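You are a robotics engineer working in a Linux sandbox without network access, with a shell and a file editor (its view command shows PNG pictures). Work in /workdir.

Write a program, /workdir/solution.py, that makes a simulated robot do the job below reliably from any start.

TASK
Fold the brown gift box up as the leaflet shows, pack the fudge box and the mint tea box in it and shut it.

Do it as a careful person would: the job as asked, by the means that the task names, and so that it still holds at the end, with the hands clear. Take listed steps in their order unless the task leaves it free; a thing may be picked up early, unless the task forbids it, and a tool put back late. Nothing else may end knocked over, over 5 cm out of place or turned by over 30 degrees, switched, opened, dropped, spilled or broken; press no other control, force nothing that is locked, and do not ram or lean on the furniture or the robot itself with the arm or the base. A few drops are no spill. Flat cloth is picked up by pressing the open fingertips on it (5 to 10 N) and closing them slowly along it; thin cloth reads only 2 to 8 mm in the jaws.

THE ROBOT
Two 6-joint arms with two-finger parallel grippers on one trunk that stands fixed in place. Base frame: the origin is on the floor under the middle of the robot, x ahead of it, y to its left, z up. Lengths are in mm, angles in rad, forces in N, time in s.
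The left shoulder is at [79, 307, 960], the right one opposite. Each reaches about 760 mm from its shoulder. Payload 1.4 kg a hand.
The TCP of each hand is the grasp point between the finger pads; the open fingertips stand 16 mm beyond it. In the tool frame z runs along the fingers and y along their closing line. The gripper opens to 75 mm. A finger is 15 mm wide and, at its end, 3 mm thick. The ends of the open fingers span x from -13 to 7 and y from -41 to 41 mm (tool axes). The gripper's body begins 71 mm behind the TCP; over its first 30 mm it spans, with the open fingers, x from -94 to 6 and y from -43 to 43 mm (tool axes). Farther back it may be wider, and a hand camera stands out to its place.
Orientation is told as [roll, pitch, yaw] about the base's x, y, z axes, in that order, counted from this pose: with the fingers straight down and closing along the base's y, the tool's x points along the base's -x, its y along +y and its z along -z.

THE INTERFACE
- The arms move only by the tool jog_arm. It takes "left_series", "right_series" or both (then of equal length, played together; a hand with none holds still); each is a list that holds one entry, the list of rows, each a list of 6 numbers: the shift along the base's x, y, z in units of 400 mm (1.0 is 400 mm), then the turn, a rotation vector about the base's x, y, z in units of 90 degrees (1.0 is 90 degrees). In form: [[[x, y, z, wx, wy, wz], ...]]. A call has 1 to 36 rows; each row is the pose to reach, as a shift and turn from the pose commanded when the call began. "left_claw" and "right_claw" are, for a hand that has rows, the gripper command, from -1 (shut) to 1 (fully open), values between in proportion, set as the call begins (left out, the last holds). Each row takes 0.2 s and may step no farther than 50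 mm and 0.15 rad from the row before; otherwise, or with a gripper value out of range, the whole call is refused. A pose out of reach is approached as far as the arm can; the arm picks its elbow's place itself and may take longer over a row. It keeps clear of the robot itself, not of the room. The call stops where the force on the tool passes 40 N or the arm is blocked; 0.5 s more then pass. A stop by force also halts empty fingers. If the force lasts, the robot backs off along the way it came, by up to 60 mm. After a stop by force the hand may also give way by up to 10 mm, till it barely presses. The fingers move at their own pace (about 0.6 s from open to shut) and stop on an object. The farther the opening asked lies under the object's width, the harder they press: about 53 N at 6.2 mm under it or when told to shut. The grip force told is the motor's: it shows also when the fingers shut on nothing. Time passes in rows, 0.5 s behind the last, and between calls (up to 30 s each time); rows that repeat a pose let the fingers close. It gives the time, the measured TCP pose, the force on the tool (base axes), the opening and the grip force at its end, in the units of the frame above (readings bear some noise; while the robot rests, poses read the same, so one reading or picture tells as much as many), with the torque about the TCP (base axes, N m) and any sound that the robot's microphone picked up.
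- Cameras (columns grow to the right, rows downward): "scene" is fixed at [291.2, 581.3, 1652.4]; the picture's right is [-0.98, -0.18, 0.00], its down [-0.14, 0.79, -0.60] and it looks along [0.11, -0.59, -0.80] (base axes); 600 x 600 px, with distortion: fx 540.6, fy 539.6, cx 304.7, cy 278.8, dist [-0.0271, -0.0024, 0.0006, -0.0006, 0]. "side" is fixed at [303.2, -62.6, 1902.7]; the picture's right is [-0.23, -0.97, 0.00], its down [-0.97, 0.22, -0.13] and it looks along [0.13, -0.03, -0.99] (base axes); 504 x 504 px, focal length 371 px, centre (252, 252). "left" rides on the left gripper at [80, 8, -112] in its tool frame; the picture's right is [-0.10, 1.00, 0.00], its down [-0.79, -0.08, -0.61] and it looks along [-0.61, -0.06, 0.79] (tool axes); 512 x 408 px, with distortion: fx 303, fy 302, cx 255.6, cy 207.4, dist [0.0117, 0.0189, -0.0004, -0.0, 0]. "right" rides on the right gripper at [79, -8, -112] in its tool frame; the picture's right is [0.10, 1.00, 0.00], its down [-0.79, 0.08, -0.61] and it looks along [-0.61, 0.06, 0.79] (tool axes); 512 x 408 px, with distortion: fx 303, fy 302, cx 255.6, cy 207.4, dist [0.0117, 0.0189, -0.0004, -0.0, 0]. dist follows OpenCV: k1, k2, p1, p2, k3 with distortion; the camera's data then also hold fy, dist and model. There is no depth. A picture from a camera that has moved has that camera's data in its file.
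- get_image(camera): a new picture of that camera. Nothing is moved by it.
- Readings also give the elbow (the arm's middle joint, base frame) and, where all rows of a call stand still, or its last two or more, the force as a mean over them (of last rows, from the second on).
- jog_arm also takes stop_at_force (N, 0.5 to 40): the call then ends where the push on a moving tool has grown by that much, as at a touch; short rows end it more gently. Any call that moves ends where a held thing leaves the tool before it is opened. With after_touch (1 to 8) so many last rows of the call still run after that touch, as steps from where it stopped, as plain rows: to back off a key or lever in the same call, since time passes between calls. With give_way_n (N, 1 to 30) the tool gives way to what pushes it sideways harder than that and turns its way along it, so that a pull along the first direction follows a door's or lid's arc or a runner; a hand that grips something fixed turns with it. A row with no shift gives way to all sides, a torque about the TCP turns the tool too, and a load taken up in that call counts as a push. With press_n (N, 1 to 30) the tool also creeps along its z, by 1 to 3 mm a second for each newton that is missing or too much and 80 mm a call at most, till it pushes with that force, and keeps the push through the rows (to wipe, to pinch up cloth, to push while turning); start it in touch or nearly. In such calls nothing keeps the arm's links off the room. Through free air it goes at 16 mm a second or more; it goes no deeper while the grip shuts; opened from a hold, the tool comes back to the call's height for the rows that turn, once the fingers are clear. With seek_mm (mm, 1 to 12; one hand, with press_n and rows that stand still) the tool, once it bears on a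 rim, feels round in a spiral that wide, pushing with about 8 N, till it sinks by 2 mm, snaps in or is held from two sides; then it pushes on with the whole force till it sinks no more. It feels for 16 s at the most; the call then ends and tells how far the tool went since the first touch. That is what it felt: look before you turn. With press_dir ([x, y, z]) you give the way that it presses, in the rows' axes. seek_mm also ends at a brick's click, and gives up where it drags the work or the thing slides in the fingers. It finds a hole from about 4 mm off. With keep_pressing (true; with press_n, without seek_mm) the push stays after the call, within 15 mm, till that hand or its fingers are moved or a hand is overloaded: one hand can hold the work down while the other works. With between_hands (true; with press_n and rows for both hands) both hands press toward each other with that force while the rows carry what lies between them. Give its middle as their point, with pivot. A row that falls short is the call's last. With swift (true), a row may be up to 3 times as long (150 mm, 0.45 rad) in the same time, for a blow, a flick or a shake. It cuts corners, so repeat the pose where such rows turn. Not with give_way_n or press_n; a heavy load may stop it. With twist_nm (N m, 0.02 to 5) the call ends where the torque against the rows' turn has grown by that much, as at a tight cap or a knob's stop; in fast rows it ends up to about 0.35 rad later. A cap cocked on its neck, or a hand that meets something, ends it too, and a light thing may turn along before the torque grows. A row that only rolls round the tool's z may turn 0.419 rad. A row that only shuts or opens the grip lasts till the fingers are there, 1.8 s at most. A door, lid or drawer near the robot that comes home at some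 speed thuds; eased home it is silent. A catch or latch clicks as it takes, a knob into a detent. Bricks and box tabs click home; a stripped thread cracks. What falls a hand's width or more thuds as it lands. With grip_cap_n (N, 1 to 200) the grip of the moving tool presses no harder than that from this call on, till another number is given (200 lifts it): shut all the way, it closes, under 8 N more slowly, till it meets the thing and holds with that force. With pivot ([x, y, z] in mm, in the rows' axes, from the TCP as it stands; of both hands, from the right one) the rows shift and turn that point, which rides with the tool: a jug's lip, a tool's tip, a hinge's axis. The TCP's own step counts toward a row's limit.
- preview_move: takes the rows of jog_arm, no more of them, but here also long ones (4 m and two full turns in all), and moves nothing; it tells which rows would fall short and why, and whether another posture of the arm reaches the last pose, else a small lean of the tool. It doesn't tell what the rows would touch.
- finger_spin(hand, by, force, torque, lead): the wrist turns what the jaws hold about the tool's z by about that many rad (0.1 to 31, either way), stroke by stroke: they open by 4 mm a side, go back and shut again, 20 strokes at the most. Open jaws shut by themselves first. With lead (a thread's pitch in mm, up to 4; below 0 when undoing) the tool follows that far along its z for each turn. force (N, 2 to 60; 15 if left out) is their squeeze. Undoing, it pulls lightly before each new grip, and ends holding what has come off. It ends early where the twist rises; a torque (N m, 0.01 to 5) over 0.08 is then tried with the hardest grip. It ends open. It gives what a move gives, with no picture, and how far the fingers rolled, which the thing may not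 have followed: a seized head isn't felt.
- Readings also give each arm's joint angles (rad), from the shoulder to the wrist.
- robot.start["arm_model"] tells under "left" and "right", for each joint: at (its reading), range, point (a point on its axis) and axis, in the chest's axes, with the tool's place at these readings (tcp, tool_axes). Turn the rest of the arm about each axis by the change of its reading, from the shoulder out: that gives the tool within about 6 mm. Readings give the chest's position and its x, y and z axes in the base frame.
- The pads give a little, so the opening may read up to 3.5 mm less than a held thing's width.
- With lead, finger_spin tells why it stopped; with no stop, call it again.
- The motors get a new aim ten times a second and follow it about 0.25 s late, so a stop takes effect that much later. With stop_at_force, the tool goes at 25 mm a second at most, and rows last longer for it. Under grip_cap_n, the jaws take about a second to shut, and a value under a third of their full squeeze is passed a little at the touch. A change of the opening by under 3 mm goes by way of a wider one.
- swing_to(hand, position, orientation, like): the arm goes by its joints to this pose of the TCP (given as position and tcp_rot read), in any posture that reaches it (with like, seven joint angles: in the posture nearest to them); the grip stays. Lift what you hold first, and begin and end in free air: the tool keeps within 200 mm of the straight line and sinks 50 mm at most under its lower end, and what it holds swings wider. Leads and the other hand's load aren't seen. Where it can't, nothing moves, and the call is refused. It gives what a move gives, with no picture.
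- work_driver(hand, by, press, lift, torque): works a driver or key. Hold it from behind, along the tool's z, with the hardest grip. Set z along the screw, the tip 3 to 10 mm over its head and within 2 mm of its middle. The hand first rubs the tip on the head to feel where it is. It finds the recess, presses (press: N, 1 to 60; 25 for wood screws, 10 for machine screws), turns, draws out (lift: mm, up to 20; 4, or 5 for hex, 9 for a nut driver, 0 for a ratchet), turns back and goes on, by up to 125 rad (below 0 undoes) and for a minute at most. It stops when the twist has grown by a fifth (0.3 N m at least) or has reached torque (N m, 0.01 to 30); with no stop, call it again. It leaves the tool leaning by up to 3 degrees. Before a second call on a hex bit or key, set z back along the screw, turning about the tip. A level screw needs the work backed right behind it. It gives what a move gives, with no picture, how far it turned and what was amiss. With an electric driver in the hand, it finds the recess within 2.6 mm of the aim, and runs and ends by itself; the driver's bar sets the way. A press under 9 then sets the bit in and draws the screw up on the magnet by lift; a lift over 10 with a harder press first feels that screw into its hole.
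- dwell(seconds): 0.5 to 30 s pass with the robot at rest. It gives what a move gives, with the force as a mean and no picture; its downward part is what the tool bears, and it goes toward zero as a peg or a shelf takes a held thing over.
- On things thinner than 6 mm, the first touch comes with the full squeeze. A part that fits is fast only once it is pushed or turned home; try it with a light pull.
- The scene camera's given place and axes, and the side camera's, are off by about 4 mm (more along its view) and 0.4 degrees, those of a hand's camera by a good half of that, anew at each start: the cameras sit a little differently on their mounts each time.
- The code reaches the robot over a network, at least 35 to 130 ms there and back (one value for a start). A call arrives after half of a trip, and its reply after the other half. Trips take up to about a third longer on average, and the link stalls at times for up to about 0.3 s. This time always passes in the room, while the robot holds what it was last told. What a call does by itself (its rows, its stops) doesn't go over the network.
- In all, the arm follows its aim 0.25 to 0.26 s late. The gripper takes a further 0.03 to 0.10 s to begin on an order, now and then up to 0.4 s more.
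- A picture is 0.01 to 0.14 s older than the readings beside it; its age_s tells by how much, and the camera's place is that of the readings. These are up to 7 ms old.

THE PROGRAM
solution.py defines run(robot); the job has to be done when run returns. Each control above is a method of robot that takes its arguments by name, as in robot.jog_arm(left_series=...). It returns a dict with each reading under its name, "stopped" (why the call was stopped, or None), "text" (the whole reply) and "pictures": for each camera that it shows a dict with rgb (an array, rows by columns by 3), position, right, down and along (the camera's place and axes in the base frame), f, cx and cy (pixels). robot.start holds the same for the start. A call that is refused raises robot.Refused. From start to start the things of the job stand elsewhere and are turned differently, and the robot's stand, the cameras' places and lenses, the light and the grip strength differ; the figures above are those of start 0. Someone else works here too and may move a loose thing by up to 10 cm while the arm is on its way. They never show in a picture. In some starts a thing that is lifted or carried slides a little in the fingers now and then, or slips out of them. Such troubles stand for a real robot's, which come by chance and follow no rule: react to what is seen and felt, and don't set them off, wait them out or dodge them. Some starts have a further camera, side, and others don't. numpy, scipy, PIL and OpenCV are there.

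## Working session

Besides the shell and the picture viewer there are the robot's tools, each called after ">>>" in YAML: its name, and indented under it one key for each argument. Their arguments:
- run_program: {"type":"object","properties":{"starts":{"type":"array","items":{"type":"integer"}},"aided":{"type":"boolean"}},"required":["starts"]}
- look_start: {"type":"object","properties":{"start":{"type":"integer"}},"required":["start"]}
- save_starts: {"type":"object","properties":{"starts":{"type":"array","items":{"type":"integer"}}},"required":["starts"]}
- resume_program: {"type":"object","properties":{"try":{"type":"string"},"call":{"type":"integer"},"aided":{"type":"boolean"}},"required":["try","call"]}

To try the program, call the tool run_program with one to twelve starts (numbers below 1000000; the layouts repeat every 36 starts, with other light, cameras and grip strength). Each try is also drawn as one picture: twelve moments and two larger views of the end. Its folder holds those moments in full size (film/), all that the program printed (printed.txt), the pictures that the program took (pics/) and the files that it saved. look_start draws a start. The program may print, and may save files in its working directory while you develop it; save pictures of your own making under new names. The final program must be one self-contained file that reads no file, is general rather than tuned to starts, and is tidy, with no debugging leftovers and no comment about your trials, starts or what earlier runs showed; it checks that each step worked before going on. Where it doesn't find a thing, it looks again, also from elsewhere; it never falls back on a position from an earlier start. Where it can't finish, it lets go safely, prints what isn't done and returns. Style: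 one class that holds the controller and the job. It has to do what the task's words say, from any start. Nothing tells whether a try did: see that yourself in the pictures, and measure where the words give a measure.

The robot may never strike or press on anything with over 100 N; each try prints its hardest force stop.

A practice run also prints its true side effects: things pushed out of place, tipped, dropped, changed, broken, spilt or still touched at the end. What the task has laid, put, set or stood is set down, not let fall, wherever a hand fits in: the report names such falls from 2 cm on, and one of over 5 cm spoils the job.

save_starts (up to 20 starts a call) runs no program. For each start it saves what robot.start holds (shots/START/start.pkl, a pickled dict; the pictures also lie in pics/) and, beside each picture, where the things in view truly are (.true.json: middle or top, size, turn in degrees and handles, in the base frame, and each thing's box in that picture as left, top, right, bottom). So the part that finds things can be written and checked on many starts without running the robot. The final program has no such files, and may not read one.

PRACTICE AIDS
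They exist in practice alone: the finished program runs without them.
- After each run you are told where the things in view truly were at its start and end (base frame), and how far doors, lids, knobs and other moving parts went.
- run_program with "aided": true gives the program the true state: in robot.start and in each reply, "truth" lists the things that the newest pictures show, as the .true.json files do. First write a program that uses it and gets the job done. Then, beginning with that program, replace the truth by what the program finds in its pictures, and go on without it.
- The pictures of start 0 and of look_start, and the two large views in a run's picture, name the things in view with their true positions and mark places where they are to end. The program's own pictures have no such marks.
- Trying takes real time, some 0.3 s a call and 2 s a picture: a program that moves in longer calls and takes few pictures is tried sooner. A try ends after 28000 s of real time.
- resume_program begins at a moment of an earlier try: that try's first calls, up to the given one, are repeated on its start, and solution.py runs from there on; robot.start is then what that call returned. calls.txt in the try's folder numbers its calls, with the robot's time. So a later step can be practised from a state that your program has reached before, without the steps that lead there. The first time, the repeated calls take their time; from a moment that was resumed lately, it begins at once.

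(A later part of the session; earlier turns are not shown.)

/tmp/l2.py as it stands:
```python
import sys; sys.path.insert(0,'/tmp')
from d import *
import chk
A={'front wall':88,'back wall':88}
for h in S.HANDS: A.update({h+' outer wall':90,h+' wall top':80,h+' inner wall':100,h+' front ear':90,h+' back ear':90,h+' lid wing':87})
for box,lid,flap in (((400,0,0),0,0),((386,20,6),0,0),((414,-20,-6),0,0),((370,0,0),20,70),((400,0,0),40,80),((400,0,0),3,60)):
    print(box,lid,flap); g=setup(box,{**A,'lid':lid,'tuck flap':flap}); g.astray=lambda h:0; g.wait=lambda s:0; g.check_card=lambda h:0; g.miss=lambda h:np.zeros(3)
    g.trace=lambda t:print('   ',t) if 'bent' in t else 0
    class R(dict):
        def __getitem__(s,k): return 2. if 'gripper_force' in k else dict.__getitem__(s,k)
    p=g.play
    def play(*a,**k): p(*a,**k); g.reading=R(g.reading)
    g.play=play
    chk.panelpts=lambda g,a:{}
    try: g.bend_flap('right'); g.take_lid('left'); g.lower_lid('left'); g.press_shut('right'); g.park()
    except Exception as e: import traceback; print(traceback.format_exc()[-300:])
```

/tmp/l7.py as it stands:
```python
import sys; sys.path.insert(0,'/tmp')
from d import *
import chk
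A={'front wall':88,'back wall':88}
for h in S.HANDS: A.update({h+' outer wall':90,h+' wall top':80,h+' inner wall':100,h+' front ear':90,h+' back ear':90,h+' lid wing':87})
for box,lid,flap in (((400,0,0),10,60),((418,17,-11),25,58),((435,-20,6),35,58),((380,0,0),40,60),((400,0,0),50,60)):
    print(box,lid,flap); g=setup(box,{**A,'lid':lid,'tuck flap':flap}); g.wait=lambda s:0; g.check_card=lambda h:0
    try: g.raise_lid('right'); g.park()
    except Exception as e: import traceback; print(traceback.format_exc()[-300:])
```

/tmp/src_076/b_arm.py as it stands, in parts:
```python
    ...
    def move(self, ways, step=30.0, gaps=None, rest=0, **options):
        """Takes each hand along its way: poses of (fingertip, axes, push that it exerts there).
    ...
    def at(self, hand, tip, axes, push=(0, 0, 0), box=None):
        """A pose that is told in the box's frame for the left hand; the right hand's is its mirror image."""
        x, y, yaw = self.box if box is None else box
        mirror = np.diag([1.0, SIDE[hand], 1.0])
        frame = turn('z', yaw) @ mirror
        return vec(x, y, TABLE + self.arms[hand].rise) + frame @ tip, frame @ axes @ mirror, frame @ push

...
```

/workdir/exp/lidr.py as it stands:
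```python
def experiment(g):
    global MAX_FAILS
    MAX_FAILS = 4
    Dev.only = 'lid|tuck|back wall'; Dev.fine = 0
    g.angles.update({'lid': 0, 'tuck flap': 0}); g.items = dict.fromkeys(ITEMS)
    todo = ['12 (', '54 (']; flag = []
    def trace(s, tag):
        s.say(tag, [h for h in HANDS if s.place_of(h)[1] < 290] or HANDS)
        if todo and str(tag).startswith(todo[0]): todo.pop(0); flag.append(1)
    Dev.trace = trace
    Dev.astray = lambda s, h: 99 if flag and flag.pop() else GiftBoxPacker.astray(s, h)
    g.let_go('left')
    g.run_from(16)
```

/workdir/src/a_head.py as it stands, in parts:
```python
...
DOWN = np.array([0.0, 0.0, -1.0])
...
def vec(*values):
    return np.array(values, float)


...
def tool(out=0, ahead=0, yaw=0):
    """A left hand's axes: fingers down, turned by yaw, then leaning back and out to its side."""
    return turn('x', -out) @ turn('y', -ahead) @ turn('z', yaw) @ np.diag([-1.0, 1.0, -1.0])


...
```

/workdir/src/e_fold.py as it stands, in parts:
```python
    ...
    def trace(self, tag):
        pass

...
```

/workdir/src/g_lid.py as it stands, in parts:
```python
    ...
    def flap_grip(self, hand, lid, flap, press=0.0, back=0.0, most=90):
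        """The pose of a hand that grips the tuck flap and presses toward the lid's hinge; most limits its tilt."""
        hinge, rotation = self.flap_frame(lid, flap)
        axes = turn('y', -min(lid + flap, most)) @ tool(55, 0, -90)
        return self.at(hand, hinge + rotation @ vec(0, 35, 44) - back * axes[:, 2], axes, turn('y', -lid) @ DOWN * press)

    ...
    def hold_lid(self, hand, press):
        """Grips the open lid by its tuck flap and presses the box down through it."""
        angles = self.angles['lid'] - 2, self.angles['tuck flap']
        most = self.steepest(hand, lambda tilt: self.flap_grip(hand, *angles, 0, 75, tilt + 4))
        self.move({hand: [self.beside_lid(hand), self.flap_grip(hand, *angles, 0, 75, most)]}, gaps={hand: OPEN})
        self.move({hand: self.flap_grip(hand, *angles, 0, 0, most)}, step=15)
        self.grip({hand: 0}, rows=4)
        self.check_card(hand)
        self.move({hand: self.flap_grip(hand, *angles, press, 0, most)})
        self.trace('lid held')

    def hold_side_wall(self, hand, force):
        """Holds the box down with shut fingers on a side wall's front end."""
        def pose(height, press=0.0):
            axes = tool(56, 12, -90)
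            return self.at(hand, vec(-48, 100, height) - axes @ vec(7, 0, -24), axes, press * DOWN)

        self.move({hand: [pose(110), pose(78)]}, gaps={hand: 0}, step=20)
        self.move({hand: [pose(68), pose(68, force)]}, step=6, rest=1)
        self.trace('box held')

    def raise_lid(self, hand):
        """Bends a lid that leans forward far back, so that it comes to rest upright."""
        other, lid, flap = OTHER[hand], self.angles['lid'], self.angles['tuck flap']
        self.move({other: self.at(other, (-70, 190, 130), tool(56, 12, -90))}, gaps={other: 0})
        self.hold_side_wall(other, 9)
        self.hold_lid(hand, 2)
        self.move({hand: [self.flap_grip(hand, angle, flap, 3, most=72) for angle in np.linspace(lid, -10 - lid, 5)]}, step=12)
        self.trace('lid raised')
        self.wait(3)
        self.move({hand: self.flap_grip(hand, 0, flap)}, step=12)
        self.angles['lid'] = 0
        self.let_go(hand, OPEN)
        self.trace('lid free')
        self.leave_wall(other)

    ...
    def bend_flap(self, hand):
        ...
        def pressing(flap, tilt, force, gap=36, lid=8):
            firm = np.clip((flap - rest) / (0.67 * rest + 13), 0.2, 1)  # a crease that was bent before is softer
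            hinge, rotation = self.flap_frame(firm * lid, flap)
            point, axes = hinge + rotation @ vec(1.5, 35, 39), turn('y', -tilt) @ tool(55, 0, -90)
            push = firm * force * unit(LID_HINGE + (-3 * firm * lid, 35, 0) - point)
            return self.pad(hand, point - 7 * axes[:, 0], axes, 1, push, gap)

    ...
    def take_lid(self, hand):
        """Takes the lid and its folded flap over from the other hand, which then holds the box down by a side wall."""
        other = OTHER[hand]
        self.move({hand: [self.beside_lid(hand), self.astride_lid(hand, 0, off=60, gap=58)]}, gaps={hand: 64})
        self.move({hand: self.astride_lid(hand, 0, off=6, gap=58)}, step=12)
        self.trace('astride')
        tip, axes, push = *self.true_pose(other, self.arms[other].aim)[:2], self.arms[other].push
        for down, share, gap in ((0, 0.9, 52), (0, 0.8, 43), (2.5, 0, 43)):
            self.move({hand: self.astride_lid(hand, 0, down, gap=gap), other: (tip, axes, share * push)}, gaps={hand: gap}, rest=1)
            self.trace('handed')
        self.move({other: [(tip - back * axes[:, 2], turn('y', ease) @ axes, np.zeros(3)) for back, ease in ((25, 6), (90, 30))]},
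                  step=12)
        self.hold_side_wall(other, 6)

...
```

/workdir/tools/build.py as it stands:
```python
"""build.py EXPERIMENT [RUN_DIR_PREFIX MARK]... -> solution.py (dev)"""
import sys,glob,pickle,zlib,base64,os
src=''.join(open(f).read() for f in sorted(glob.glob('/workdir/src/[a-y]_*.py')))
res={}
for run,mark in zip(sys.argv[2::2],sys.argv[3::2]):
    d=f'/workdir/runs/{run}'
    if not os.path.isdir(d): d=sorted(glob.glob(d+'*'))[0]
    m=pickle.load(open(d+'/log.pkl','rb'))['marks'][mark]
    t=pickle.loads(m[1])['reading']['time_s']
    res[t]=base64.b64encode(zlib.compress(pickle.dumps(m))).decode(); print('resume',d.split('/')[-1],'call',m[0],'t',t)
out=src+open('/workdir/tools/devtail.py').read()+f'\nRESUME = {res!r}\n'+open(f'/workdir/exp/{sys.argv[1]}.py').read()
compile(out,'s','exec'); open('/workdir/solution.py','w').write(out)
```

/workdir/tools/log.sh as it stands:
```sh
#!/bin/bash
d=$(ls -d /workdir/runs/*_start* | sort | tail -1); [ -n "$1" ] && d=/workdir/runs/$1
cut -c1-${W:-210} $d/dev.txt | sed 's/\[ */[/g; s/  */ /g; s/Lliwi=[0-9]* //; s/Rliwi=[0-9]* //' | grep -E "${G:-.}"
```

```bash
cd /workdir && cat src/f_pack.py tools/devtail.py; cat /tmp/d.py; cat /tmp/f.sh; ls /tmp/*.py | tr '\n' ' '
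```

```text
    # ------------------------------------------------------------------ the small boxes

    def room(self, hand, pose):
        """How much room a hand has in this pose: to the trunk, the wall and the leaflet, and in its joints."""
        q = self.posture(hand, *pose[:2])
        if q is None:
            return -np.inf
        tip, axes, axis, point = self.chain(hand, q)
        balls = np.r_[tip + np.array([(80, 0, -128), (-15, 0, -100), (-70, 0, -90)]) @ axes.T,
                      [point[4] - 40 * axis[4], point[4] + 40 * axis[4]]]
        trunk = np.hypot(np.maximum(balls[:, 0] - 152, 0), balls[:, 2] - np.clip(balls[:, 2], *TRUNK)) - 15
        ahead, left, up = ((balls - (*self.leaflet[:2], TABLE)) @ turn('z', self.leaflet[2])).T
        leaflet = np.hypot(np.maximum(0.47 * up - 0.88 * ahead, 0), np.maximum(left, 0))
        limits = self.arms[hand].limits
        return min((np.min([trunk, leaflet, balls[:, 1] - self.table[2]], axis=0) - (20, 48, 48, 36, 36)).min(),
                   2 * np.degrees(np.minimum(q - limits[:, 0], limits[:, 1] - q).min()) - 12, np.degrees(q[2]) - 48)

    def grasp_pose(self, hand, place, lean, back=0.0, height=9.0):
        axes = tool(0, lean, 0)
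        return self.at(hand, vec(0, 0, height) - back * axes[:, 2], axes, box=place)

    def choose_grasp(self, hand, place, leans):
        """The way round and the lean with most room for gripping a small box across its width, or None."""
        grasps = [(vec(*place[:2], yaw), lean) for lean in leans for yaw in (place[2] + 90) % 180 + vec(-270, -90, 90)
                  if abs(yaw) < 115]
        rooms = [min(40, *(self.room(hand, self.grasp_pose(hand, *grasp, *off)) for off in ((0, 9), (70, 9), (70, 45))))
                 for grasp in grasps]
        return grasps[int(np.argmax(rooms))] if max(rooms, default=0) > 0 else None

    def find_item(self, name, views):
        """Looks for a small box in these pictures, and then with all cameras from one place after another.

        Pictures from afar are coarse: while they agree with the place that is known, that place is kept.
        """
        for spot in [None] + SURVEY + [(450, 330, 230, 0, 25, 0), (330, 330, 230, 0, 0, 45)]:
            if spot:
                self.hover(spot)
                views = [self.look(camera) for camera in (*HANDS, *self.fixed)]
            place = self.spot_item(name, views)
            if place is not None:
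                if self.items[name] is None or np.linalg.norm((place - self.items[name])[:2]) > 40:
                    self.items[name] = place
                if spot:
                    self.hover(PARK, self.box[1])
                return
        raise RuntimeError(f'the {name} is not to be seen')

    def in_box(self, points):
        """Points of the base frame in the gift box's frame."""
        return (points - np.r_[self.box[:2], TABLE]) @ turn('z', self.box[2])

    def is_inside(self, name):
        return self.angles['left inner wall'] > 90 and (np.abs(self.in_box(np.r_[self.items[name][:2], 0])[:2]) < (64, 100)).all()

    def pick(self, hand, name, place, lean):
        """Looks at a small box from close by, grips it and lifts it a little."""
        floor, gap, lifted = (3, ITEMS[name][1] + 14, 92) if self.is_inside(name) else (0, OPEN, 35)
        self.swing({hand: self.grasp_pose(hand, place, lean, 70, 45 + lifted - 35)}, {hand: gap})
        for _ in range(3):
            self.move({hand: self.grasp_pose(hand, place, lean, 70)}, rest=1)
            before, view = place, self.look(hand)
            place, fit = self.fit_item(name, view, lambda x: self.item_corners(name, x, floor), place, (16, 16, 8))
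            self.trace(f'item {place} {fit:.2f}')
            if fit < 0.7:
                self.items[name] = self.spot_item(name, [view])
                raise RuntimeError(f'the {name} is no longer where it was')
            self.items[name] = place
            if np.linalg.norm(place - before) < 15:
                break
        self.move({hand: [self.grasp_pose(hand, place, lean, back, 9 + floor) for back in (40, 0)]}, step=12, rest=1)
        self.grip({hand: 0}, rows=5, grip_cap_n=30)
        self.trace('gripped')
        self.load = hand, name, place, lean
        self.move({hand: self.grasp_pose(hand, place, lean, 0, lifted)}, step=12)
        self.check_grip(hand, name)

    def grips(self, hand, name):
        return abs(self.gap(hand) - ITEMS[name][1] + 1) < 5

    def check_grip(self, hand, name):
        if not self.grips(hand, name):
            raise RuntimeError(f'the {name} is not in the hand')

    def put_back(self, hand, name, place, lean):
        """Lays a small box that is still in the hand down where it was picked up."""
        if self.grips(hand, name):
            height = 95 if self.place_of(hand)[1] < 200 else 40
            self.lift(hand, max(height - self.place_of(hand)[2], 0))
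            self.move({hand: [self.grasp_pose(hand, place, lean, 0, z) for z in (height, 9)]}, step=12, rest=2)

    def in_hand(self, hand, name, axes):
        """How far the middle of a held box's bottom lies from the fingertips, as its near end shows."""
        def corners(x):
            return view.tip + (CORNERS * ITEMS[name] + (x[0], 0, x[1] - 9)) @ axes @ view.tool.T

        self.check_grip(hand, name)
        view = self.look(hand)
        view.clear[int(self.project(view, view.tip)[0][1]) - 30:] = False
        x, fit = self.fit_item(name, view, corners, np.zeros(2), (6, 4))
        self.trace(f'in hand {x} {fit:.2f}')
        return vec(x[0], 0, x[1]) * (fit > 0.7) - (0, 0, 9)

    def set_down(self, hand, name, lean, frame, spots, floor=0.0):
        """Carries the held box by way of these spots in a frame, lowers it till it bears and lets go."""
        axes = tool(0, lean, 0)
        middle = self.in_hand(hand, name, axes)

        def pose(spot, press=0.0):
            return self.at(hand, spot - middle, axes, press * DOWN, frame)

        goal = vec(*spots[-1][:2], floor)
        self.move({hand: [pose(vec(*spot)) for spot in spots] + [pose(goal + (0, 0, 12))]}, step=12)
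        self.check_grip(hand, name)
        self.move({hand: [pose(goal), pose(goal, 3)]}, step=4, rest=1)
        self.trace('down')
        self.load = None
        self.grip({hand: ITEMS[name][1] + 9}, grip_cap_n=200)
        self.move({hand: [pose(goal), pose(goal + (-8, 0, 30)), pose(goal + (-25, 0, 100))]}, step=15)

    def store(self, hand, name, spot):
        """Lays a small box at a spot beside the work, lengthwise ahead."""
        leans = [lean for lean in (30, 15, 0, 45, -15) if self.room(hand, self.grasp_pose(hand, spot, lean)) > 0]
        grasp = self.choose_grasp(hand, self.items[name], leans)
        if grasp is None:
            self.turn_near(hand, name)
            return
        self.pick(hand, name, *grasp)
        self.move({hand: self.grasp_pose(hand, spot, grasp[1], 0, 40)}, step=15)
        self.set_down(hand, name, grasp[1], spot, [(0, 0, 25)])
        self.items[name] = spot

    def turn_near(self, hand, name):
        """Hooks a fingertip behind the near end of a small box that lies too far off, and swings that end closer."""
        x, y, yaw = self.items[name]
        bearing = np.degrees(np.arctan2(*(vec(x, y) - self.arms[hand].point[1, :2])[::-1]))
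        slant = (yaw - bearing + 90) % 180 - 90
        pivot = vec(x, y, 0) + turn('z', bearing + slant) @ vec(27, 0, 0)

        def pose(angle, off=0.0, height=4.0):
            point = turn('z', angle) @ vec(-65, -np.sign(slant) * (ITEMS[name][1] / 2 + 3 + off), height) + (24, 0, 0)
            return self.touch(hand, point * (1, SIDE[hand], 1), tool(0, 50, 0), DOWN, box=(*pivot[:2], bearing))

        off = next((off for off in range(14, -15, -4) if self.posture(hand, *pose(slant, off + 4, 45)[:2]) is not None), 0)
        self.swing({hand: pose(slant, off - 40, 90)}, {hand: 0})
        self.move({hand: [pose(slant, off, 45), pose(slant, off)]}, step=10, rest=1)
        self.trace('hooked')
        self.move({hand: [pose(angle) for angle in np.linspace(slant, 0, 7)] + [pose(0, 15), pose(0, 15, 70)]}, step=10)
        self.items[name] = None

    def look_inside(self, hand, name):
        """Where a small box lies in the gift box, in its frame, or None."""
        self.move({hand: self.at(hand, (-10, 25, 135), tool(5, 10, -90))}, gaps={hand: OPEN}, rest=1)
        view = self.look(hand)
        rim = np.array([(u, v, 67) for u in (-61, 61) for v in (-93, 93)])
        view.clear &= self.cover(view, rim @ turn('z', self.box[2]).T + (*self.box[:2], TABLE))
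        place = self.spot_item(name, [view])
        if place is None:
            return None
        self.items[name], fit = self.fit_item(name, view, lambda x: self.item_corners(name, x, 3), place, (8, 8, 6))
        self.trace(f'inside {self.items[name]} {fit:.2f}')
        return self.in_box(self.item_corners(name, self.items[name]))

    def pack(self, hand, name, place, lean):
        """Puts a small box into the gift box on this hand's side, against the back wall."""
        u = 65 - ITEMS[name][0] / 2
        self.pick(hand, name, place, lean)
        way = [(-20, 260, 50)] * (not self.is_inside(name)) + [(-20, 190, 95)]
        self.move({hand: [self.at(hand, spot, tool(0, lean, 0)) for spot in way]}, step=20)
        self.set_down(hand, name, lean, self.box, [(u - 20, 190, 86), (u - 15, 40, 88), (u, 40, 80), (u, 40, 50)], 3)

# ======== development harness
import pickle, base64, traceback, zlib
np.set_printoptions(suppress=True, precision=1, linewidth=200)
import builtins
DEVLOG = []
def print(*a): DEVLOG.append(' '.join(map(str, a)))
class Tap:
    def __init__(s, robot, n=0):
        s.r = robot; s.Refused = robot.Refused; s.start = robot.start; s.n = n; s.log = []; s.truth = {}; s.note(robot.start); s.job = None
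    def note(s, rep):
        for t in rep.get('truth') or []: s.truth[t['name'].replace('brown gift box ', '')] = t
    def __getattr__(s, name):
        def call(**kw):
            rep = getattr(s.r, name)(**kw); s.n += 1; s.note(rep)
            slim = dict(rep); slim['pictures'] = {k: {a: b for a, b in p.items() if a != 'rgb'} for k, p in (rep.get('pictures') or {}).items()}
            s.log.append((s.n, name, kw, slim, s.job.state() if name == 'get_image' else None))
            if name != 'get_image':
                extra = [l for l in rep['text'].split('\n') if l.strip() and not any(k in l for k in ('time_s', '_position', 'tcp_rot', 'ft_force', '_moment', 'finger_gap', 'gripper_force', 'joint angles', '_elbow', 'joints allow', 'chest ', 'stops so far', 'mean', 'head pan'))]
                if extra: print(f'   #{s.n} NOTE', str(extra)[:300])
            return rep
        return call
def short(n): return ''.join(w[0].upper() if w in HANDS else w[:2] for w in n.split())
class Dev(GiftBoxPacker):
    failures = 0; load = None; marks = {}; unsure = False; clicks = 0; fine = 0; only = ''
    def state(s): return pickle.dumps({k: v for k, v in s.__dict__.items() if k not in ('robot', 'reading', 'views')} | {'reading': {k: v for k, v in s.reading.items() if k not in ('pictures', 'truth', 'arm_model')}})
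    def mark(s, name):
        s.marks[name] = (s.robot.n, s.state(), dict(s.robot.truth)); print(f'== {name} call {s.robot.n} t={s.reading["time_s"]:.0f}', s.true())
    def true(s):
        T = s.robot.truth; b = T.get('brown gift box')
        return ' '.join(f"{short(n)}={t['now']:.{s.fine}f}" for n, t in sorted(T.items()) if 'now' in t and abs(t['now']) > 1.5 and re.search(s.only, n)) + (f" box{[int(x) for x in b['centre']]}{b['yaw'] + 90:.0f}/{b['tilt']}" if b else '')
    def say(s, tag='', hands=HANDS):
        out = []
        for h in hands:
            tip, R, _ = s.true_pose(h); t2, R2, _ = s.true_pose(h, s.arms[h].aim); m = turn('z', -s.box[2]) * vec(1, SIDE[h], 1)[:, None]
            out.append(f"{h[0].upper()}{s.place_of(h).round().astype(int)} e{(m @ (tip - t2)).round().astype(int)} a{np.degrees(np.linalg.norm(logm(R @ R2.T))):.0f} F{(m @ s.reading[h + '_ft_force']).round().astype(int)} g{s.gap(h):.1f}")
        print(f'#{s.robot.n}', tag, ' '.join(out), '|', s.true())
    def trace(s, tag): s.say(tag, [h for h in HANDS if s.arms[h].push[2] > -10 and s.place_of(h)[1] < 290] or HANDS)
    def measure(s, *hinges, **kw):
        b = s.box.copy(); sup = GiftBoxPacker.measure(s, *hinges, **kw)
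        print(f'#{s.robot.n} EST {sup:.2f} {s.box} d{s.box - b}', ' '.join(f'{short(n)}={s.angles[n]:.0f}' for n in hinges), '|', s.true()); return sup
    est = measure
    def shows(s, views, name, instead):
        v = GiftBoxPacker.shows(s, views, name, instead); t = s.robot.truth.get(name, {}).get('now')
        print(f'#{s.robot.n} SHOWS {name} {v:.2f} true {t}')
        if t is not None and (v < (0.4 if name == 'lid' else -0.45)) != (abs(t - instead) < abs(t - s.angles[name])): SUMMARY.append(f'(shows {short(name)} {v:.2f} true {t:.0f})')
        return v if t is None or not TRUTH_CHECKS else 1.0 if abs(t - instead) > abs(t - s.angles[name]) else -1.0
    def items_true(s): return ' '.join(f"{n[0]}{[int(x) for x in t['centre']]}{t['yaw']:.0f}/{t['tilt']}" for n in ITEMS for t in [s.robot.truth.get(n)] if t)
    def attempt(s, what, step, *a):
        def logged(*a):
            try: step(*a)
            except Exception as e:
                where = '<'.join([f.name for f in traceback.extract_tb(e.__traceback__) if f.name not in ('logged', 'move', 'play')][::-1][:3])
                SUMMARY.append(f'[{s.index} #{s.robot.n} {where}: {str(e)[:90]}]'); s.say('FAIL ' + where); s.fails += 1
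                if s.fails >= MAX_FAILS: raise SystemError('enough')
                raise
        s.index = [st[0] for st in s.steps()].index(what); s.mark(str(s.index)); print('   ', what, s.items_true())
        return GiftBoxPacker.attempt(s, what, logged, *a)
    fails = 0
    def run_from(s, first, last=99):
        for st in s.steps()[first:last]:
            if not s.attempt(*st): return SUMMARY.append('GAVE UP')
        s.mark('end'); SUMMARY.append('DONE')
    def snap(s, *names):
        for n in names: s.robot.get_image(camera=n) if n in HANDS or n in s.fixed else None
SUMMARY = []; VERBOSE = False; TRUTH_CHECKS = False; MAX_FAILS = 5
def run(robot):
    if RESUME:
        n, st, T = pickle.loads(zlib.decompress(base64.b64decode(RESUME[min(RESUME, key=lambda t: abs(t - robot.start['time_s']))])))
        g = Dev.__new__(Dev); g.__dict__.update(pickle.loads(st)); g.robot = Tap(robot, n); g.robot.truth = T | g.robot.truth
    else:
        g = Dev(Tap(robot))
    g.robot.job = g
    for a in g.arms.values(): a.__dict__.setdefault('rise', 0.0); a.__dict__.setdefault('bears', np.zeros(3))
    try: experiment(g)
    except Exception as e: print(traceback.format_exc()[-700:]); g.say('died'); SUMMARY.append('DIED ' + repr(e)[:80])
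    finally:
        open('dev.txt', 'w').write('\n'.join(DEVLOG)); builtins.print('\n'.join(DEVLOG) if VERBOSE else ' '.join(SUMMARY))
        pickle.dump(dict(log=g.robot.log, marks=g.marks, end=g.state()), open('log.pkl', 'wb'))
import sys; sys.path.insert(0,'/workdir/tools')
from chk import *
def setup(box,angles={},verbose=True):
    g=watch(dry(14),verbose); g.box=vec(*box); g.angles.update(angles)
    g.gap=lambda h:67.; g.mark=g.say=g.snap=lambda *a:None
    g.hover(S.PARK); g.trace=lambda t:g.frame(str(t)); return g
def go(g,name):
    exec(open(f'/workdir/exp/{name}.py').read(),S.__dict__)
    try: S.experiment(g)
    except Exception as e: import traceback; print(traceback.format_exc()[-500:])
    print('frames',len(FRAMES),'secs',g.robot.rows*.2)
if __name__=='__main__':
    g=setup((353,30,23),{'front wall':20,'back wall':14}); go(g,sys.argv[1])
#!/bin/bash
# f.sh RUN FROM TO : a step's log without the finished hinges
W=400 /workdir/tools/log.sh $1 | sed -n "/^== $2 /,/^== $3 /p" | sed -E 's/[LR](baea|frea|inwa|ouwa|wato)=[0-9-]+ //g' | cut -c1-${W:-200}
/tmp/a.py /tmp/a1.py /tmp/a2.py /tmp/col.py /tmp/d.py /tmp/d1.py /tmp/d2.py /tmp/d3.py /tmp/d4.py /tmp/d5.py /tmp/d6.py /tmp/d7.py /tmp/e1.py /tmp/e2.py /tmp/e3.py /tmp/e4.py /tmp/it.py /tmp/it2.py /tmp/it3.py /tmp/k1.py /tmp/k2.py /tmp/l1.py /tmp/l2.py /tmp/l3.py /tmp/l4.py /tmp/l5.py /tmp/l6.py /tmp/l7.py /tmp/lay.py /tmp/m.py /tmp/n1.py /tmp/n2.py /tmp/p.py /tmp/r.py /tmp/r1.py /tmp/s.py /tmp/s1.py /tmp/s2.py /tmp/s3.py /tmp/s4.py /tmp/s5.py /tmp/sp.py /tmp/sp2.py /tmp/t.py 
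```

```bash
cd /workdir && python3 - <<'E'
import sys; sys.path.insert(0,'/workdir/tools'); from sub import *
sub('g_lid.py','''        """Grips the open lid by its tuck flap and presses the box down through it."""''','''        """Grips the open lid by its tuck flap and presses the box down through it. Gives how far the hand can tilt."""''',
'''        self.trace('lid held')
''','''        self.trace('lid held')
        return most
''',
'''        self.move({hand: [pose(110), pose(78)]}, gaps={hand: 0}, step=20)
''','''        self.move({hand: [pose(100, 25), pose(78)]}, gaps={hand: 0}, step=20)
''',
'''        def pose(height, press=0.0):
            axes = tool(56, 12, -90)
            return self.at(hand, vec(-48, 100, height) - axes @ vec(7, 0, -24), axes, press * DOWN)
''','''        def pose(height, out=0.0, press=0.0):
            axes = tool(56, 12, -90)
            return self.at(hand, vec(-48, 100 + out, height) - axes @ vec(7, 0, -24), axes, press * DOWN)
''','pose(68, force)','pose(68, 0, force)',
'''        self.hold_lid(hand, 2)
        self.move({hand: [self.flap_grip(hand, angle, flap, 3, most=72) for angle in np.linspace(lid, -10 - lid, 5)]}, step=12)
''','''        most = self.hold_lid(hand, 2)
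        self.move({hand: [self.flap_grip(hand, angle, flap, 3, 0, most) for angle in np.linspace(lid, -10 - lid, 5)]}, step=12)
''','self.move({hand: self.flap_grip(hand, 0, flap)}, step=12)','self.move({hand: self.flap_grip(hand, 0, flap, most=most)}, step=12)')
E
python3 /tmp/l7.py; python3 /tmp/l2.py | tail -20
```

```text
(400, 0, 0) 10 60
call 1 hover<setup : joint 7 r4
call 4 hold_side_wall<raise_lid : l.f+/Lwato, l.f+/Linwa, l.f-/Lwato, l.f-/Linwa, l.f+/Lfrea, l.f+/Louwa, l.f-/Lfrea, l.f-/Louwa
call 7 grip<hold_lid : r.f+/tufl, r.f-/tufl
call 8 hold_lid<raise_lid : r.f+/tufl, r.f-/tufl
call 9 raise_lid : r.f+/tufl, r.f-/tufl
call 10 raise_lid : r.f+/tufl
call 11 let_go<raise_lid : r.f+/tufl, r.f-/tufl
call 14 lift<leave_wall : l.f+/Lfrea, l.f+/Louwa, l.f+/Lwato, l.f+/Linwa, l.f-/Lfrea, l.f-/Louwa, l.f-/Lwato, l.f-/Linwa
(418, 17, -11) 25 58
call 1 hover<setup : joint 7 r4
call 3 hold_side_wall<raise_lid : l.f+/tufl
call 4 hold_side_wall<raise_lid : l.f+/Lwato, l.f+/Linwa, l.f-/Lwato, l.f-/Linwa, l.f+/Lfrea, l.f+/Louwa, l.f-/Lfrea, l.f-/Louwa
call 5 hold_lid<raise_lid : joint 5 r3
call 6 hold_lid<raise_lid : joint 8 r3
call 7 grip<hold_lid : r.f+/tufl, r.f-/tufl
call 8 hold_lid<raise_lid : r.f+/tufl, r.f-/tufl
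call 9 raise_lid : r.f+/tufl, r.f-/tufl
call 11 let_go<raise_lid : r.f+/tufl, r.f-/tufl
call 14 lift<leave_wall : l.f+/Lfrea, l.f+/Louwa, l.f+/Lwato, l.f+/Linwa, l.f-/Lfrea, l.f-/Louwa, l.f-/Lwato, l.f-/Linwa
(435, -20, 6) 35 58
call 1 hover<setup : joint 7 r4
call 3 hold_side_wall<raise_lid : l.f+/tufl, l.f-/tufl
call 4 hold_side_wall<raise_lid : l.f+/tufl, l.f+/Lwato, l.f+/Linwa, l.f-/tufl, l.f-/Lwato, l.f-/Linwa, l.f+/Lfrea, l.f+/Louwa, l.f-/Lfrea, l.f-/Louwa
call 5 hold_lid<raise_lid : joint 5 r3
call 6 hold_lid<raise_lid : joint 7 r3
call 7 grip<hold_lid : r.f+/tufl, r.f-/tufl
call 8 hold_lid<raise_lid : r.f+/tufl, r.f-/tufl
call 9 raise_lid : r.f+/tufl, r.f-/tufl
call 11 let_go<raise_lid : r.f+/tufl, r.f-/tufl
call 14 lift<leave_wall : l.f+/Lfrea, l.f+/Louwa, l.f+/Lwato, l.f+/Linwa, l.f-/Lfrea, l.f-/Louwa, l.f-/Lwato, l.f-/Linwa
(380, 0, 0) 40 60
call 1 hover<setup : joint 7 r4
call 3 hold_side_wall<raise_lid : l.f+/tufl, l.f-/tufl
call 4 hold_side_wall<raise_lid : l.f+/tufl, l.f+/Lwato, l.f+/Linwa, l.f+/Lliwi, l.f-/tufl, l.f-/Lwato, l.f-/Linwa, l.f+/Lfrea, l.f+/Louwa, l.f-/Lfrea, l.f-/Louwa
call 7 grip<hold_lid : r.f+/tufl, r.f-/tufl
call 8 hold_lid<raise_lid : r.f+/tufl, r.f-/tufl
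call 9 raise_lid : r.f+/tufl, r.f-/tufl
call 11 let_go<raise_lid : r.f+/tufl, r.f-/tufl
call 14 lift<leave_wall : l.f+/Lfrea, l.f+/Louwa, l.f+/Lwato, l.f+/Linwa, l.f-/Lfrea, l.f-/Louwa, l.f-/Lwato, l.f-/Linwa
(400, 0, 0) 50 60
call 1 hover<setup : joint 7 r4
call 3 hold_side_wall<raise_lid : l.f+/tufl, l.f+/Lliwi, l.f-/tufl
call 4 hold_side_wall<raise_lid : l.f+/tufl, l.f+/Lwato, l.f+/Linwa, l.f+/Lliwi, l.f-/tufl, l.f-/Lwato, l.f-/Linwa, l.f+/Lfrea, l.f+/Louwa, l.f-/Lfrea, l.f-/Louwa
call 5 hold_lid<raise_lid : joint 7 r3
call 6 hold_lid<raise_lid : joint 8 r3
call 7 grip<hold_lid : r.f+/tufl
call 8 hold_lid<raise_lid : r.f+/tufl
call 9 raise_lid : r.f+/tufl, r.f-/tufl
call 11 let_go<raise_lid : r.f+/tufl, r.f-/tufl
call 14 lift<leave_wall : l.f+/Lfrea, l.f+/Louwa, l.f+/Lwato, l.f+/Linwa, l.f-/Lfrea, l.f-/Louwa, l.f-/Lwato, l.f-/Linwa
         ~~~~~~~~~~~^^^^^^^^^
  File "sol", line 1398, in bend_flap
  File "sol", line 251, in move
RuntimeError: the right arm cannot reach [351. -35. 924.]

(400, 0, 0) 40 80
call 1 hover<setup : joint 7 r4
call 2 play<hold_lid : joint 8 r3
le "/tmp/l2.py", line 15, in <module>
    try: g.bend_flap('right'); g.take_lid('left'); g.lower_lid('left'); g.press_shut('right'); g.park()
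         ~~~~~~~~~~~^^^^^^^^^
  File "sol", line 1398, in bend_flap
  File "sol", line 251, in move
RuntimeError: the right arm cannot reach [349. -35. 881.]

(400, 0, 0) 3 60
call 1 hover<setup : joint 7 r4
    flap bent 74
call 9 play<bend_flap : joint 6 r4
call 10 play<bend_flap : joint 8 r4
```

```bash
cd /workdir && python3 - <<'E'
import sys; sys.path.insert(0,'/workdir/tools'); from sub import *
sub('g_lid.py','def hold_side_wall(self, hand, force):','def hold_side_wall(self, hand, force, lean):',
'''            axes = tool(56, 12, -90)
''','''            axes = tool(lean, 12, -90)
''','''        self.move({other: self.at(other, (-70, 190, 130), tool(56, 12, -90))}, gaps={other: 0})
        self.hold_side_wall(other, 9)''','''        self.move({other: self.at(other, (-70, 190, 130), tool(66, 12, -90))}, gaps={other: 0})
        self.hold_side_wall(other, 9, 66)''','self.hold_side_wall(other, 6)','self.hold_side_wall(other, 6, 56)')
E
python3 /tmp/l7.py | grep -v "r.f+/tufl" | cut -c1-150
sed -i "s/todo = \['12 (', '54 ('\]/todo = ['54 (']/" exp/lidr.py; python3 tools/build.py lidr 047_start14 wings
```

```text
(400, 0, 0) 10 60
call 1 hover<setup : joint 7 r4
call 4 hold_side_wall<raise_lid : l.f+/Lwato, l.f+/Linwa, l.f-/Lwato, l.f-/Linwa, l.f+/Lfrea, l.f+/Louwa, l.f-/Lfrea, l.f-/Louwa
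call 14 lift<leave_wall : l.f+/Lfrea, l.f+/Louwa, l.f+/Lwato, l.f+/Linwa, l.f-/Lfrea, l.f-/Louwa, l.f-/Lwato, l.f-/Linwa
(418, 17, -11) 25 58
call 1 hover<setup : joint 7 r4
Traceback (most recent call last):
  File "/tmp/l7.py", line 8, in <module>
    try: g.raise_lid('right'); g.park()
         ~~~~~~~~~~~^^^^^^^^^
  File "sol", line 1364, in raise_lid
  File "sol", line 251, in move
RuntimeError: the left arm cannot reach [386. 217. 870.]

(435, -20, 6) 35 58
call 1 hover<setup : joint 7 r4
call 4 hold_side_wall<raise_lid : l.f+/Lwato, l.f+/Linwa, l.f-/Lwato, l.f-/Linwa, l.f+/Lfrea, l.f+/Louwa, l.f-/Lfrea, l.f-/Louwa
call 5 hold_lid<raise_lid : joint 5 r3
call 6 hold_lid<raise_lid : joint 7 r3
call 14 lift<leave_wall : l.f+/Lfrea, l.f+/Louwa, l.f+/Lwato, l.f+/Linwa, l.f-/Lfrea, l.f-/Louwa, l.f-/Lwato, l.f-/Linwa
(380, 0, 0) 40 60
call 1 hover<setup : joint 7 r4
call 3 hold_side_wall<raise_lid : l.f+/Lliwi
call 4 hold_side_wall<raise_lid : l.f+/Lwato, l.f+/Linwa, l.f+/Lliwi, l.f-/Lwato, l.f-/Linwa, l.f+/Lfrea, l.f+/Louwa, l.f-/Lfrea, l.f-/Louwa
call 14 lift<leave_wall : l.f+/Lfrea, l.f+/Louwa, l.f+/Lwato, l.f+/Linwa, l.f-/Lfrea, l.f-/Louwa, l.f-/Lwato, l.f-/Linwa
(400, 0, 0) 50 60
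call 1 hover<setup : joint 7 r4
call 3 hold_side_wall<raise_lid : l.f+/Lliwi, l.f-/tufl, l.f-/Lliwi
call 4 hold_side_wall<raise_lid : l.f+/Lwato, l.f+/Linwa, l.f+/Lliwi, l.f-/Lwato, l.f-/Linwa, l.f+/Lfrea, l.f+/Louwa, l.f-/Lfrea, l.f-/Louwa
call 5 hold_lid<raise_lid : joint 7 r3
call 6 hold_lid<raise_lid : joint 8 r3
call 14 lift<leave_wall : l.f+/Lfrea, l.f+/Louwa, l.f+/Lwato, l.f+/Linwa, l.f-/Lfrea, l.f-/Louwa, l.f-/Lwato, l.f-/Linwa
resume 047_start14 call 421 t 707.9
```

```bash
cd /workdir && python3 - <<'E'
import sys; sys.path.insert(0,'/workdir/tools'); from sub import *
sub('g_lid.py','(-70, 190, 130), tool(66, 12, -90)','(-70, 190, 130), tool(50, 12, -90)','(other, 9, 66)','(other, 9, 64)')
E
python3 /tmp/l7.py | grep -v "r.f+/tufl" | cut -c1-110 | grep -v "Lwato"; python3 tools/build.py lidr 047_start14 wings
```

```text
(400, 0, 0) 10 60
call 1 hover<setup : joint 7 r4
(418, 17, -11) 25 58
call 1 hover<setup : joint 7 r4
call 5 hold_lid<raise_lid : joint 5 r3
call 6 hold_lid<raise_lid : joint 8 r3
(435, -20, 6) 35 58
call 1 hover<setup : joint 7 r4
call 5 hold_lid<raise_lid : joint 5 r3
call 6 hold_lid<raise_lid : joint 7 r3
(380, 0, 0) 40 60
call 1 hover<setup : joint 7 r4
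call 3 hold_side_wall<raise_lid : l.f+/Lliwi
(400, 0, 0) 50 60
call 1 hover<setup : joint 7 r4
call 3 hold_side_wall<raise_lid : l.f+/Lliwi, l.f-/tufl, l.f-/Lliwi
call 5 hold_lid<raise_lid : joint 7 r3
call 6 hold_lid<raise_lid : joint 8 r3
resume 047_start14 call 421 t 707.9
```

>>> resume_program:
  try: "047_start14"
  call: 421
  aided: true

```text
start 14: the program ran to its end; ended at 951 s after 167 calls; force stops 0; side effects: none; picture: runs/078_start14/film.png
truly, at the start (base frame, mm): brown gift box middle [305.0, -44.0, 741.0], turned -75.0 degrees; fudge box middle [209.0, 333.0, 750.0], turned -4.0 degrees; brown gift box inside top [309.0, -43.0, 743.0], turned -75.0 degrees; mint tea box middle [247.0, -374.0, 750.0], turned 145.0 degrees; brown gift box left outer wall middle [268.0, 87.0, 741.0], turned to 0.0 degrees (shut 90.0, open 0.0); brown gift box left back ear middle [362.0, 105.0, 741.0], turned to 0.0 degrees (shut 90.0, open 0.0); brown gift box left wall top middle [259.0, 122.0, 741.0], turned to 0.0 degrees (shut 90.0, open 0.0); brown gift box left inner wall middle [249.0, 156.0, 741.0], turned to 0.0 degrees (shut 90.0, open 0.0); brown gift box back wall middle [398.0, -18.0, 741.0], turned to -0.0 degrees (shut 90.0, open 0.0); brown gift box left front ear middle [179.0, 55.0, 741.0], turned to -0.0 degrees (shut 90.0, open 0.0); brown gift box left lid wing middle [459.0, 119.0, 741.0], turned to 0.0 degrees (shut 90.0, open 0.0); brown gift box right front ear middle [247.0, -193.0, 741.0], turned to -0.0 degrees (shut 90.0, open 0.0); brown gift box right outer wall middle [341.0, -175.0, 741.0], turned to 0.0 degrees (shut 90.0, open 0.0); brown gift box right wall top middle [351.0, -210.0, 741.0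], turned to 0.0 degrees (shut 90.0, open 0.0); brown gift box front wall middle [212.0, -70.0, 741.0], turned to 0.0 degrees (shut 90.0, open 0.0); brown gift box lid middle [489.0, 7.0, 741.0], turned to -0.0 degrees (shut 90.0, open 0.0)
truly, at the end (base frame, mm): brown gift box middle [412.0, -3.0, 741.0], turned -93.0 degrees; box leaflet middle [629.0, -363.0, 873.0], turned -96.0 degrees; brown gift box right wall top middle [408.0, -103.0, 807.0], turned to 78.2 degrees (shut 90.0, open 0.0); brown gift box left wall top middle [417.0, 97.0, 807.0], turned to 80.7 degrees (shut 90.0, open 0.0); brown gift box right outer wall middle [408.0, -106.0, 774.0], turned to 89.7 degrees (shut 90.0, open 0.0); brown gift box right front ear middle [371.0, -101.0, 774.0], turned to 89.6 degrees (shut 90.0, open 0.0); brown gift box left outer wall middle [417.0, 100.0, 774.0], turned to 89.6 degrees (shut 90.0, open 0.0); brown gift box right inner wall middle [408.0, -99.0, 776.0], turned to 101.1 degrees (shut 90.0, open 0.0); brown gift box right lid wing middle [408.0, -95.0, 780.0], turned to 89.8 degrees (shut 90.0, open 0.0); brown gift box left inner wall middle [417.0, 93.0, 776.0], turned to 98.6 degrees (shut 90.0, open 0.0); brown gift box lid middle [413.0, -3.0, 804.0], turned to 90.9 degrees (shut 90.0, open 0.0); brown gift box front wall middle [347.0, 0.0, 774.0], turned to 86.9 degrees (shut 90.0, open 0.0); brown gift box tuck flap middle [351.0, 0.0, 773.0], turned to 88.6 degrees (shut 90.0, open 0.0); brown gift box back wall middle [476.0, -6.0, 774.0], turned to 91.2 degrees (shut 90.0, open 0.0)
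truly, parts that move: brown gift box left outer wall turns from 90 (shut) to 0 (open) degrees: 0 at the start, 0 to 90.3 on the way, 89.6 at the end; brown gift box left back ear turns from 90 (shut) to 0 (open) degrees: 0 at the start, 0 to 89.5 on the way, 89.5 at the end; brown gift box left wall top turns from 90 (shut) to 0 (open) degrees: 0 at the start, 0 to 81.6 on the way, 80.7 at the end; brown gift box left inner wall turns from 90 (shut) to 0 (open) degrees: 0 at the start, 0 to 98.6 on the way, 98.6 at the end; brown gift box back wall turns from 90 (shut) to 0 (open) degrees: -0 at the start, -0 to 91.2 on the way, 91.2 at the end; brown gift box left front ear turns from 90 (shut) to 0 (open) degrees: -0 at the start, -0 to 89.6 on the way, 89.6 at the end; brown gift box left lid wing turns from 90 (shut) to 0 (open) degrees: 0 at the start, 0 to 89.1 on the way, 89.1 at the end; brown gift box right front ear turns from 90 (shut) to 0 (open) degrees: -0 at the start, -0 to 90 on the way, 89.6 at the end
[16 #456 lower_lid<shut_lid: the tuck flap slipped from the fingers] [16 #527 bend_flap<shut_lid: the tuck flap does not bend] DONE
```

```bash
cd /workdir && W=170 /tmp/f.sh 078_start14 16 end | sed -n '22,200p'
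```

```text
#456 FAIL lower_lid<shut_lid L[17 188 240] e[-3 -2 0] a1 F[3 0 1] g74.9 R[-53 134 118] e[5 0 4] a1 F[1 -1 -2] g0.0 | bawa=91 li=18 tufl=63 box[417, 18, 741]-12/0
Trouble in the step "tuck the flap in and shut the lid": the tuck flap slipped from the fingers.
#470 EST 0.34 [420.1 21.7 -12.1] d[21. 20.9 -10.4] li=24 | bawa=91 li=18 tufl=63 box[417, 18, 741]-12/0
#475 EST 0.37 [418. 20.8 -11. ] d[-2.1 -0.9 1. ] li=23 tufl=57 | bawa=91 li=18 tufl=63 box[417, 18, 741]-12/0
#479 box held L[-45 75 69] e[-2 -1 5] a1 F[-2 -1 10] g0.0 | bawa=91 li=18 tufl=63 box[417, 18, 741]-12/0
#483 lid held L[-44 75 69] e[-1 -1 5] a1 F[-1 0 11] g0.0 R[-21 35 196] e[1 0 4] a1 F[0 0 -1] g2.1 | bawa=91 li=18 tufl=61 box[417, 18, 742]-12/0
#484 lid raised L[-45 75 69] e[-2 -1 5] a1 F[-2 0 11] g0.0 R[119 35 213] e[2 0 2] a1 F[-2 2 3] g2.1 | bawa=84 li=-28 tufl=58 box[417, 18, 743]-12/1
#489 lid free L[-45 75 69] e[-2 -1 5] a1 F[-1 0 11] g0.0 R[-7 99 250] e[2 -1 10] a2 F[2 -2 0] g74.3 | bawa=84 li=2 tufl=63 box[417, 18, 741]-12/0
#496 EST 0.44 [420.4 21.6 -12.4] d[2.4 0.8 -1.4] li=-2 | bawa=84 li=2 tufl=63 box[417, 18, 741]-12/0
#501 EST 0.49 [419.5 20.2 -12.3] d[-0.9 -1.4 0.1] li=-2 tufl=60 | bawa=84 li=2 tufl=63 box[417, 18, 741]-12/0
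#507 EST 0.44 [420.3 20.9 -12.4] d[0.8 0.7 -0.1] | bawa=84 li=2 tufl=63 box[417, 18, 741]-12/0
#511 held L[-66 47 34] e[-1 2 -1] a1 F[1 0 12] g2.5 | bawa=84 tufl=63 box[399, -3, 741]-1/0
#519 EST 0.46 [403.7 1.5 -0.7] d[3.7 1.5 -0.7] | bawa=84 tufl=63 box[399, -3, 741]0/0
#523 lid held R[44 36 218] e[5 1 3] a1 F[-1 1 5] g2.0 | bawa=84 tufl=62 box[399, -5, 741]-1/0
#524 flap bent 74 R[8 37 204] e[4 2 3] a1 F[1 -1 4] g2.0 | bawa=84 li=14 tufl=67 box[399, -5, 741]-1/0
#525 flap a R[20 35 198] e[1 4 -3] a1 F[-1 1 1] g10.4 | bawa=84 li=5 tufl=82 box[399, -4, 741]-1/0
#526 flap b R[6 35 162] e[-1 4 -11] a2 F[-1 2 4] g36.4 | bawa=84 li=10 tufl=109 box[399, -4, 741]-1/0
#527 flap 4.5 R[-1 36 141] e[-5 5 -23] a4 F[0 0 1] g36.3 | bawa=84 li=3 tufl=84 box[399, -4, 741]-1/0
#527 FAIL bend_flap<shut_lid L[-30 348 188] e[-2 4 -2] a0 F[-2 0 0] g45.2 R[-1 36 141] e[-5 5 -23] a4 F[0 0 1] g36.3 | bawa=84 li=3 tufl=84 box[399, -4, 741]-1/0
Trouble in the step "tuck the flap in and shut the lid": the tuck flap does not bend.
#537 EST 0.49 [402.4 -0.6 -0.9] d[-1.2 -2. -0.1] li=-1 | bawa=84 li=3 tufl=78 box[399, -4, 741]-1/0
#542 EST 0.57 [401. 0.7 -0.7] d[-1.4 1.3 0.2] li=-1 tufl=75 | bawa=84 li=3 tufl=78 box[399, -4, 741]-1/0
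#548 EST 0.51 [402.3 -0.6 -0.8] d[1.3 -1.4 -0.1] | bawa=84 li=3 tufl=78 box[399, -4, 741]-1/0
#552 lid held R[31 35 209] e[0 0 4] a1 F[1 -2 3] g1.9 | bawa=84 li=5 tufl=72 box[401, -5, 741]0/0
#553 flap bent 76 R[5 35 201] e[1 0 1] a1 F[0 0 3] g1.9 | bawa=84 li=16 tufl=67 box[400, -5, 741]0/0
#554 flap a R[21 34 199] e[2 3 -1] a1 F[-2 0 2] g9.1 | bawa=84 li=5 tufl=82 box[400, -4, 741]0/0
#555 flap b R[14 34 172] e[1 3 -3] a1 F[1 1 3] g36.3 | bawa=84 li=6 tufl=99 box[400, -4, 741]0/0
#556 flap 4.5 R[11 33 162] e[1 2 -4] a1 F[1 0 2] g36.4 | bawa=84 li=8 tufl=111 box[400, -4, 741]0/0
#557 upright R[21 34 166] e[2 2 -1] a1 F[-1 1 1] g36.3 | bawa=84 li=3 tufl=110 box[400, -4, 741]0/0
#559 astride L[53 21 178] e[-4 -2 2] a1 F[-4 1 -1] g63.8 R[21 33 166] e[2 2 -1] a1 F[-1 0 1] g36.3 | bawa=84 li=3 tufl=110 box[400, -4, 741]0/0
#560 handed L[52 17 178] e[-1 -1 5] a1 F[-3 0 0] g52.4 R[20 33 163] e[1 2 -4] a1 F[1 0 -1] g36.3 | bawa=84 li=3 tufl=114 box[400, -5, 741]0/0
#561 handed L[50 17 176] e[1 -1 3] a1 F[3 0 2] g43.2 R[20 34 162] e[1 3 -5] a1 F[1 0 -1] g36.0 | bawa=84 li=4 tufl=117 box[400, -5, 741]0/0
#562 handed L[47 17 173] e[-2 -1 -1] a1 F[2 0 2] g43.1 R[18 31 164] e[-1 0 -4] a1 F[0 -1 -1] g36.0 | bawa=84 li=7 tufl=120 box[400, -5, 741]0/0
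#565 box held L[48 18 171] e[-1 0 -3] a0 F[3 1 1] g43.1 R[-43 73 67] e[0 -4 7] a1 F[-2 1 9] g0.1 | bawa=84 li=10 tufl=119 box[406, 1, 741]-3/0
#566 12 (1.8) L[15 20 161] e[-12 2 -5] a3 F[4 0 4] g43.1 R[-43 73 67] e[1 -4 7] a1 F[-1 0 10] g0.1 | bawa=91 li=21 tufl=116 box[406, 1, 741]-3/0
#567 22 (2.0) L[2 20 152] e[-9 2 -5] a3 F[3 0 3] g43.2 R[-43 73 67] e[1 -4 7] a1 F[-1 2 9] g0.1 | bawa=91 li=29 tufl=115 box[406, 1, 741]-3/0
#568 32 (1.2) L[-3 19 145] e[1 2 0] a0 F[3 0 5] g42.9 R[-43 73 67] e[1 -4 7] a1 F[-2 0 9] g0.1 | bawa=91 li=32 tufl=120 box[406, 1, 741]-3/0
#571 44 (2.3) L[-24 21 121] e[-6 3 -7] a2 F[1 0 3] g42.8 R[-55 133 115] e[2 0 1] a1 F[0 0 -1] g0.1 | bawa=91 li=51 tufl=115 box[406, 1, 741]-3/0
#572 54 (1.9) L[-33 21 105] e[-5 4 -7] a2 F[0 0 2] g42.8 R[-55 133 115] e[2 0 1] a1 F[-1 -1 -2] g0.1 | bawa=91 li=61 tufl=115 box[404, 2, 741]-3/0
#573 62 (1.9) L[-40 22 88] e[-7 4 -11] a3 F[1 0 2] g42.8 R[-55 133 115] e[3 0 1] a1 F[0 0 -2] g0.1 | bawa=91 li=71 tufl=112 box[404, 2, 741]-4/0
#574 71 (0.1) L[-35 16 88] e[2 -1 5] a1 F[-2 2 7] g42.5 R[-54 133 116] e[4 0 2] a1 F[1 -1 -2] g0.1 | bawa=91 li=70 tufl=112 box[412, -3, 741]-3/0
#576 taken L[-35 17 87] e[2 0 4] a1 F[-1 1 6] g42.4 R[-31 52 98] e[-2 1 0] a1 F[-1 2 5] g0.1 | bawa=91 li=76 tufl=114 box[412, -3, 741]-3/0
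#578 let go L[-81 65 123] e[1 -1 3] a1 F[1 -2 -1] g74.8 R[-31 52 95] e[-2 2 -3] a1 F[0 0 3] g0.1 | bawa=91 li=77 tufl=98 box[413, -3, 741]-3/0
#579 shut L[-82 67 121] e[0 1 1] a0 F[1 -1 -2] g74.8 R[-35 56 70] e[0 5 -1] a1 F[1 2 13] g0.1 | bawa=91 li=91 tufl=89 box[412, -3, 741]-3/0
#588 EST 0.57 [414.5 -0. -2.3] d[12.1 0.6 -1.5] | bawa=91 li=91 tufl=89 box[412, -3, 741]-3/0
#588 SHOWS lid 0.94 true 90.9
== end call 588 t=950 bawa=91 li=91 tufl=89 box[412, -3, 741]-3/0
```

```bash
cd /workdir && python3 - <<'E'
import sys; sys.path.insert(0,'/workdir/tools'); from sub import *
sub('g_lid.py','(flap - rest) / (0.67 * rest + 13), 0.2, 1)','(flap - rest) / (rest + 25), 0.2, 1)')
E
python3 /tmp/l2.py 2>&1 | grep -c Error; python3 tools/build.py all; cp -r src /tmp/src_079; ls runs | sed 's/.*start//' | sort -n | uniq -c | awk '{printf "%s:%s ",$2,$1}'
```

```text
2
0:11 1:3 2:1 3:5 4:1 5:4 6:4 7:1 8:1 9:2 12:1 14:64 15:1 22:2 23:4 28:3 31:1 32:1 
```

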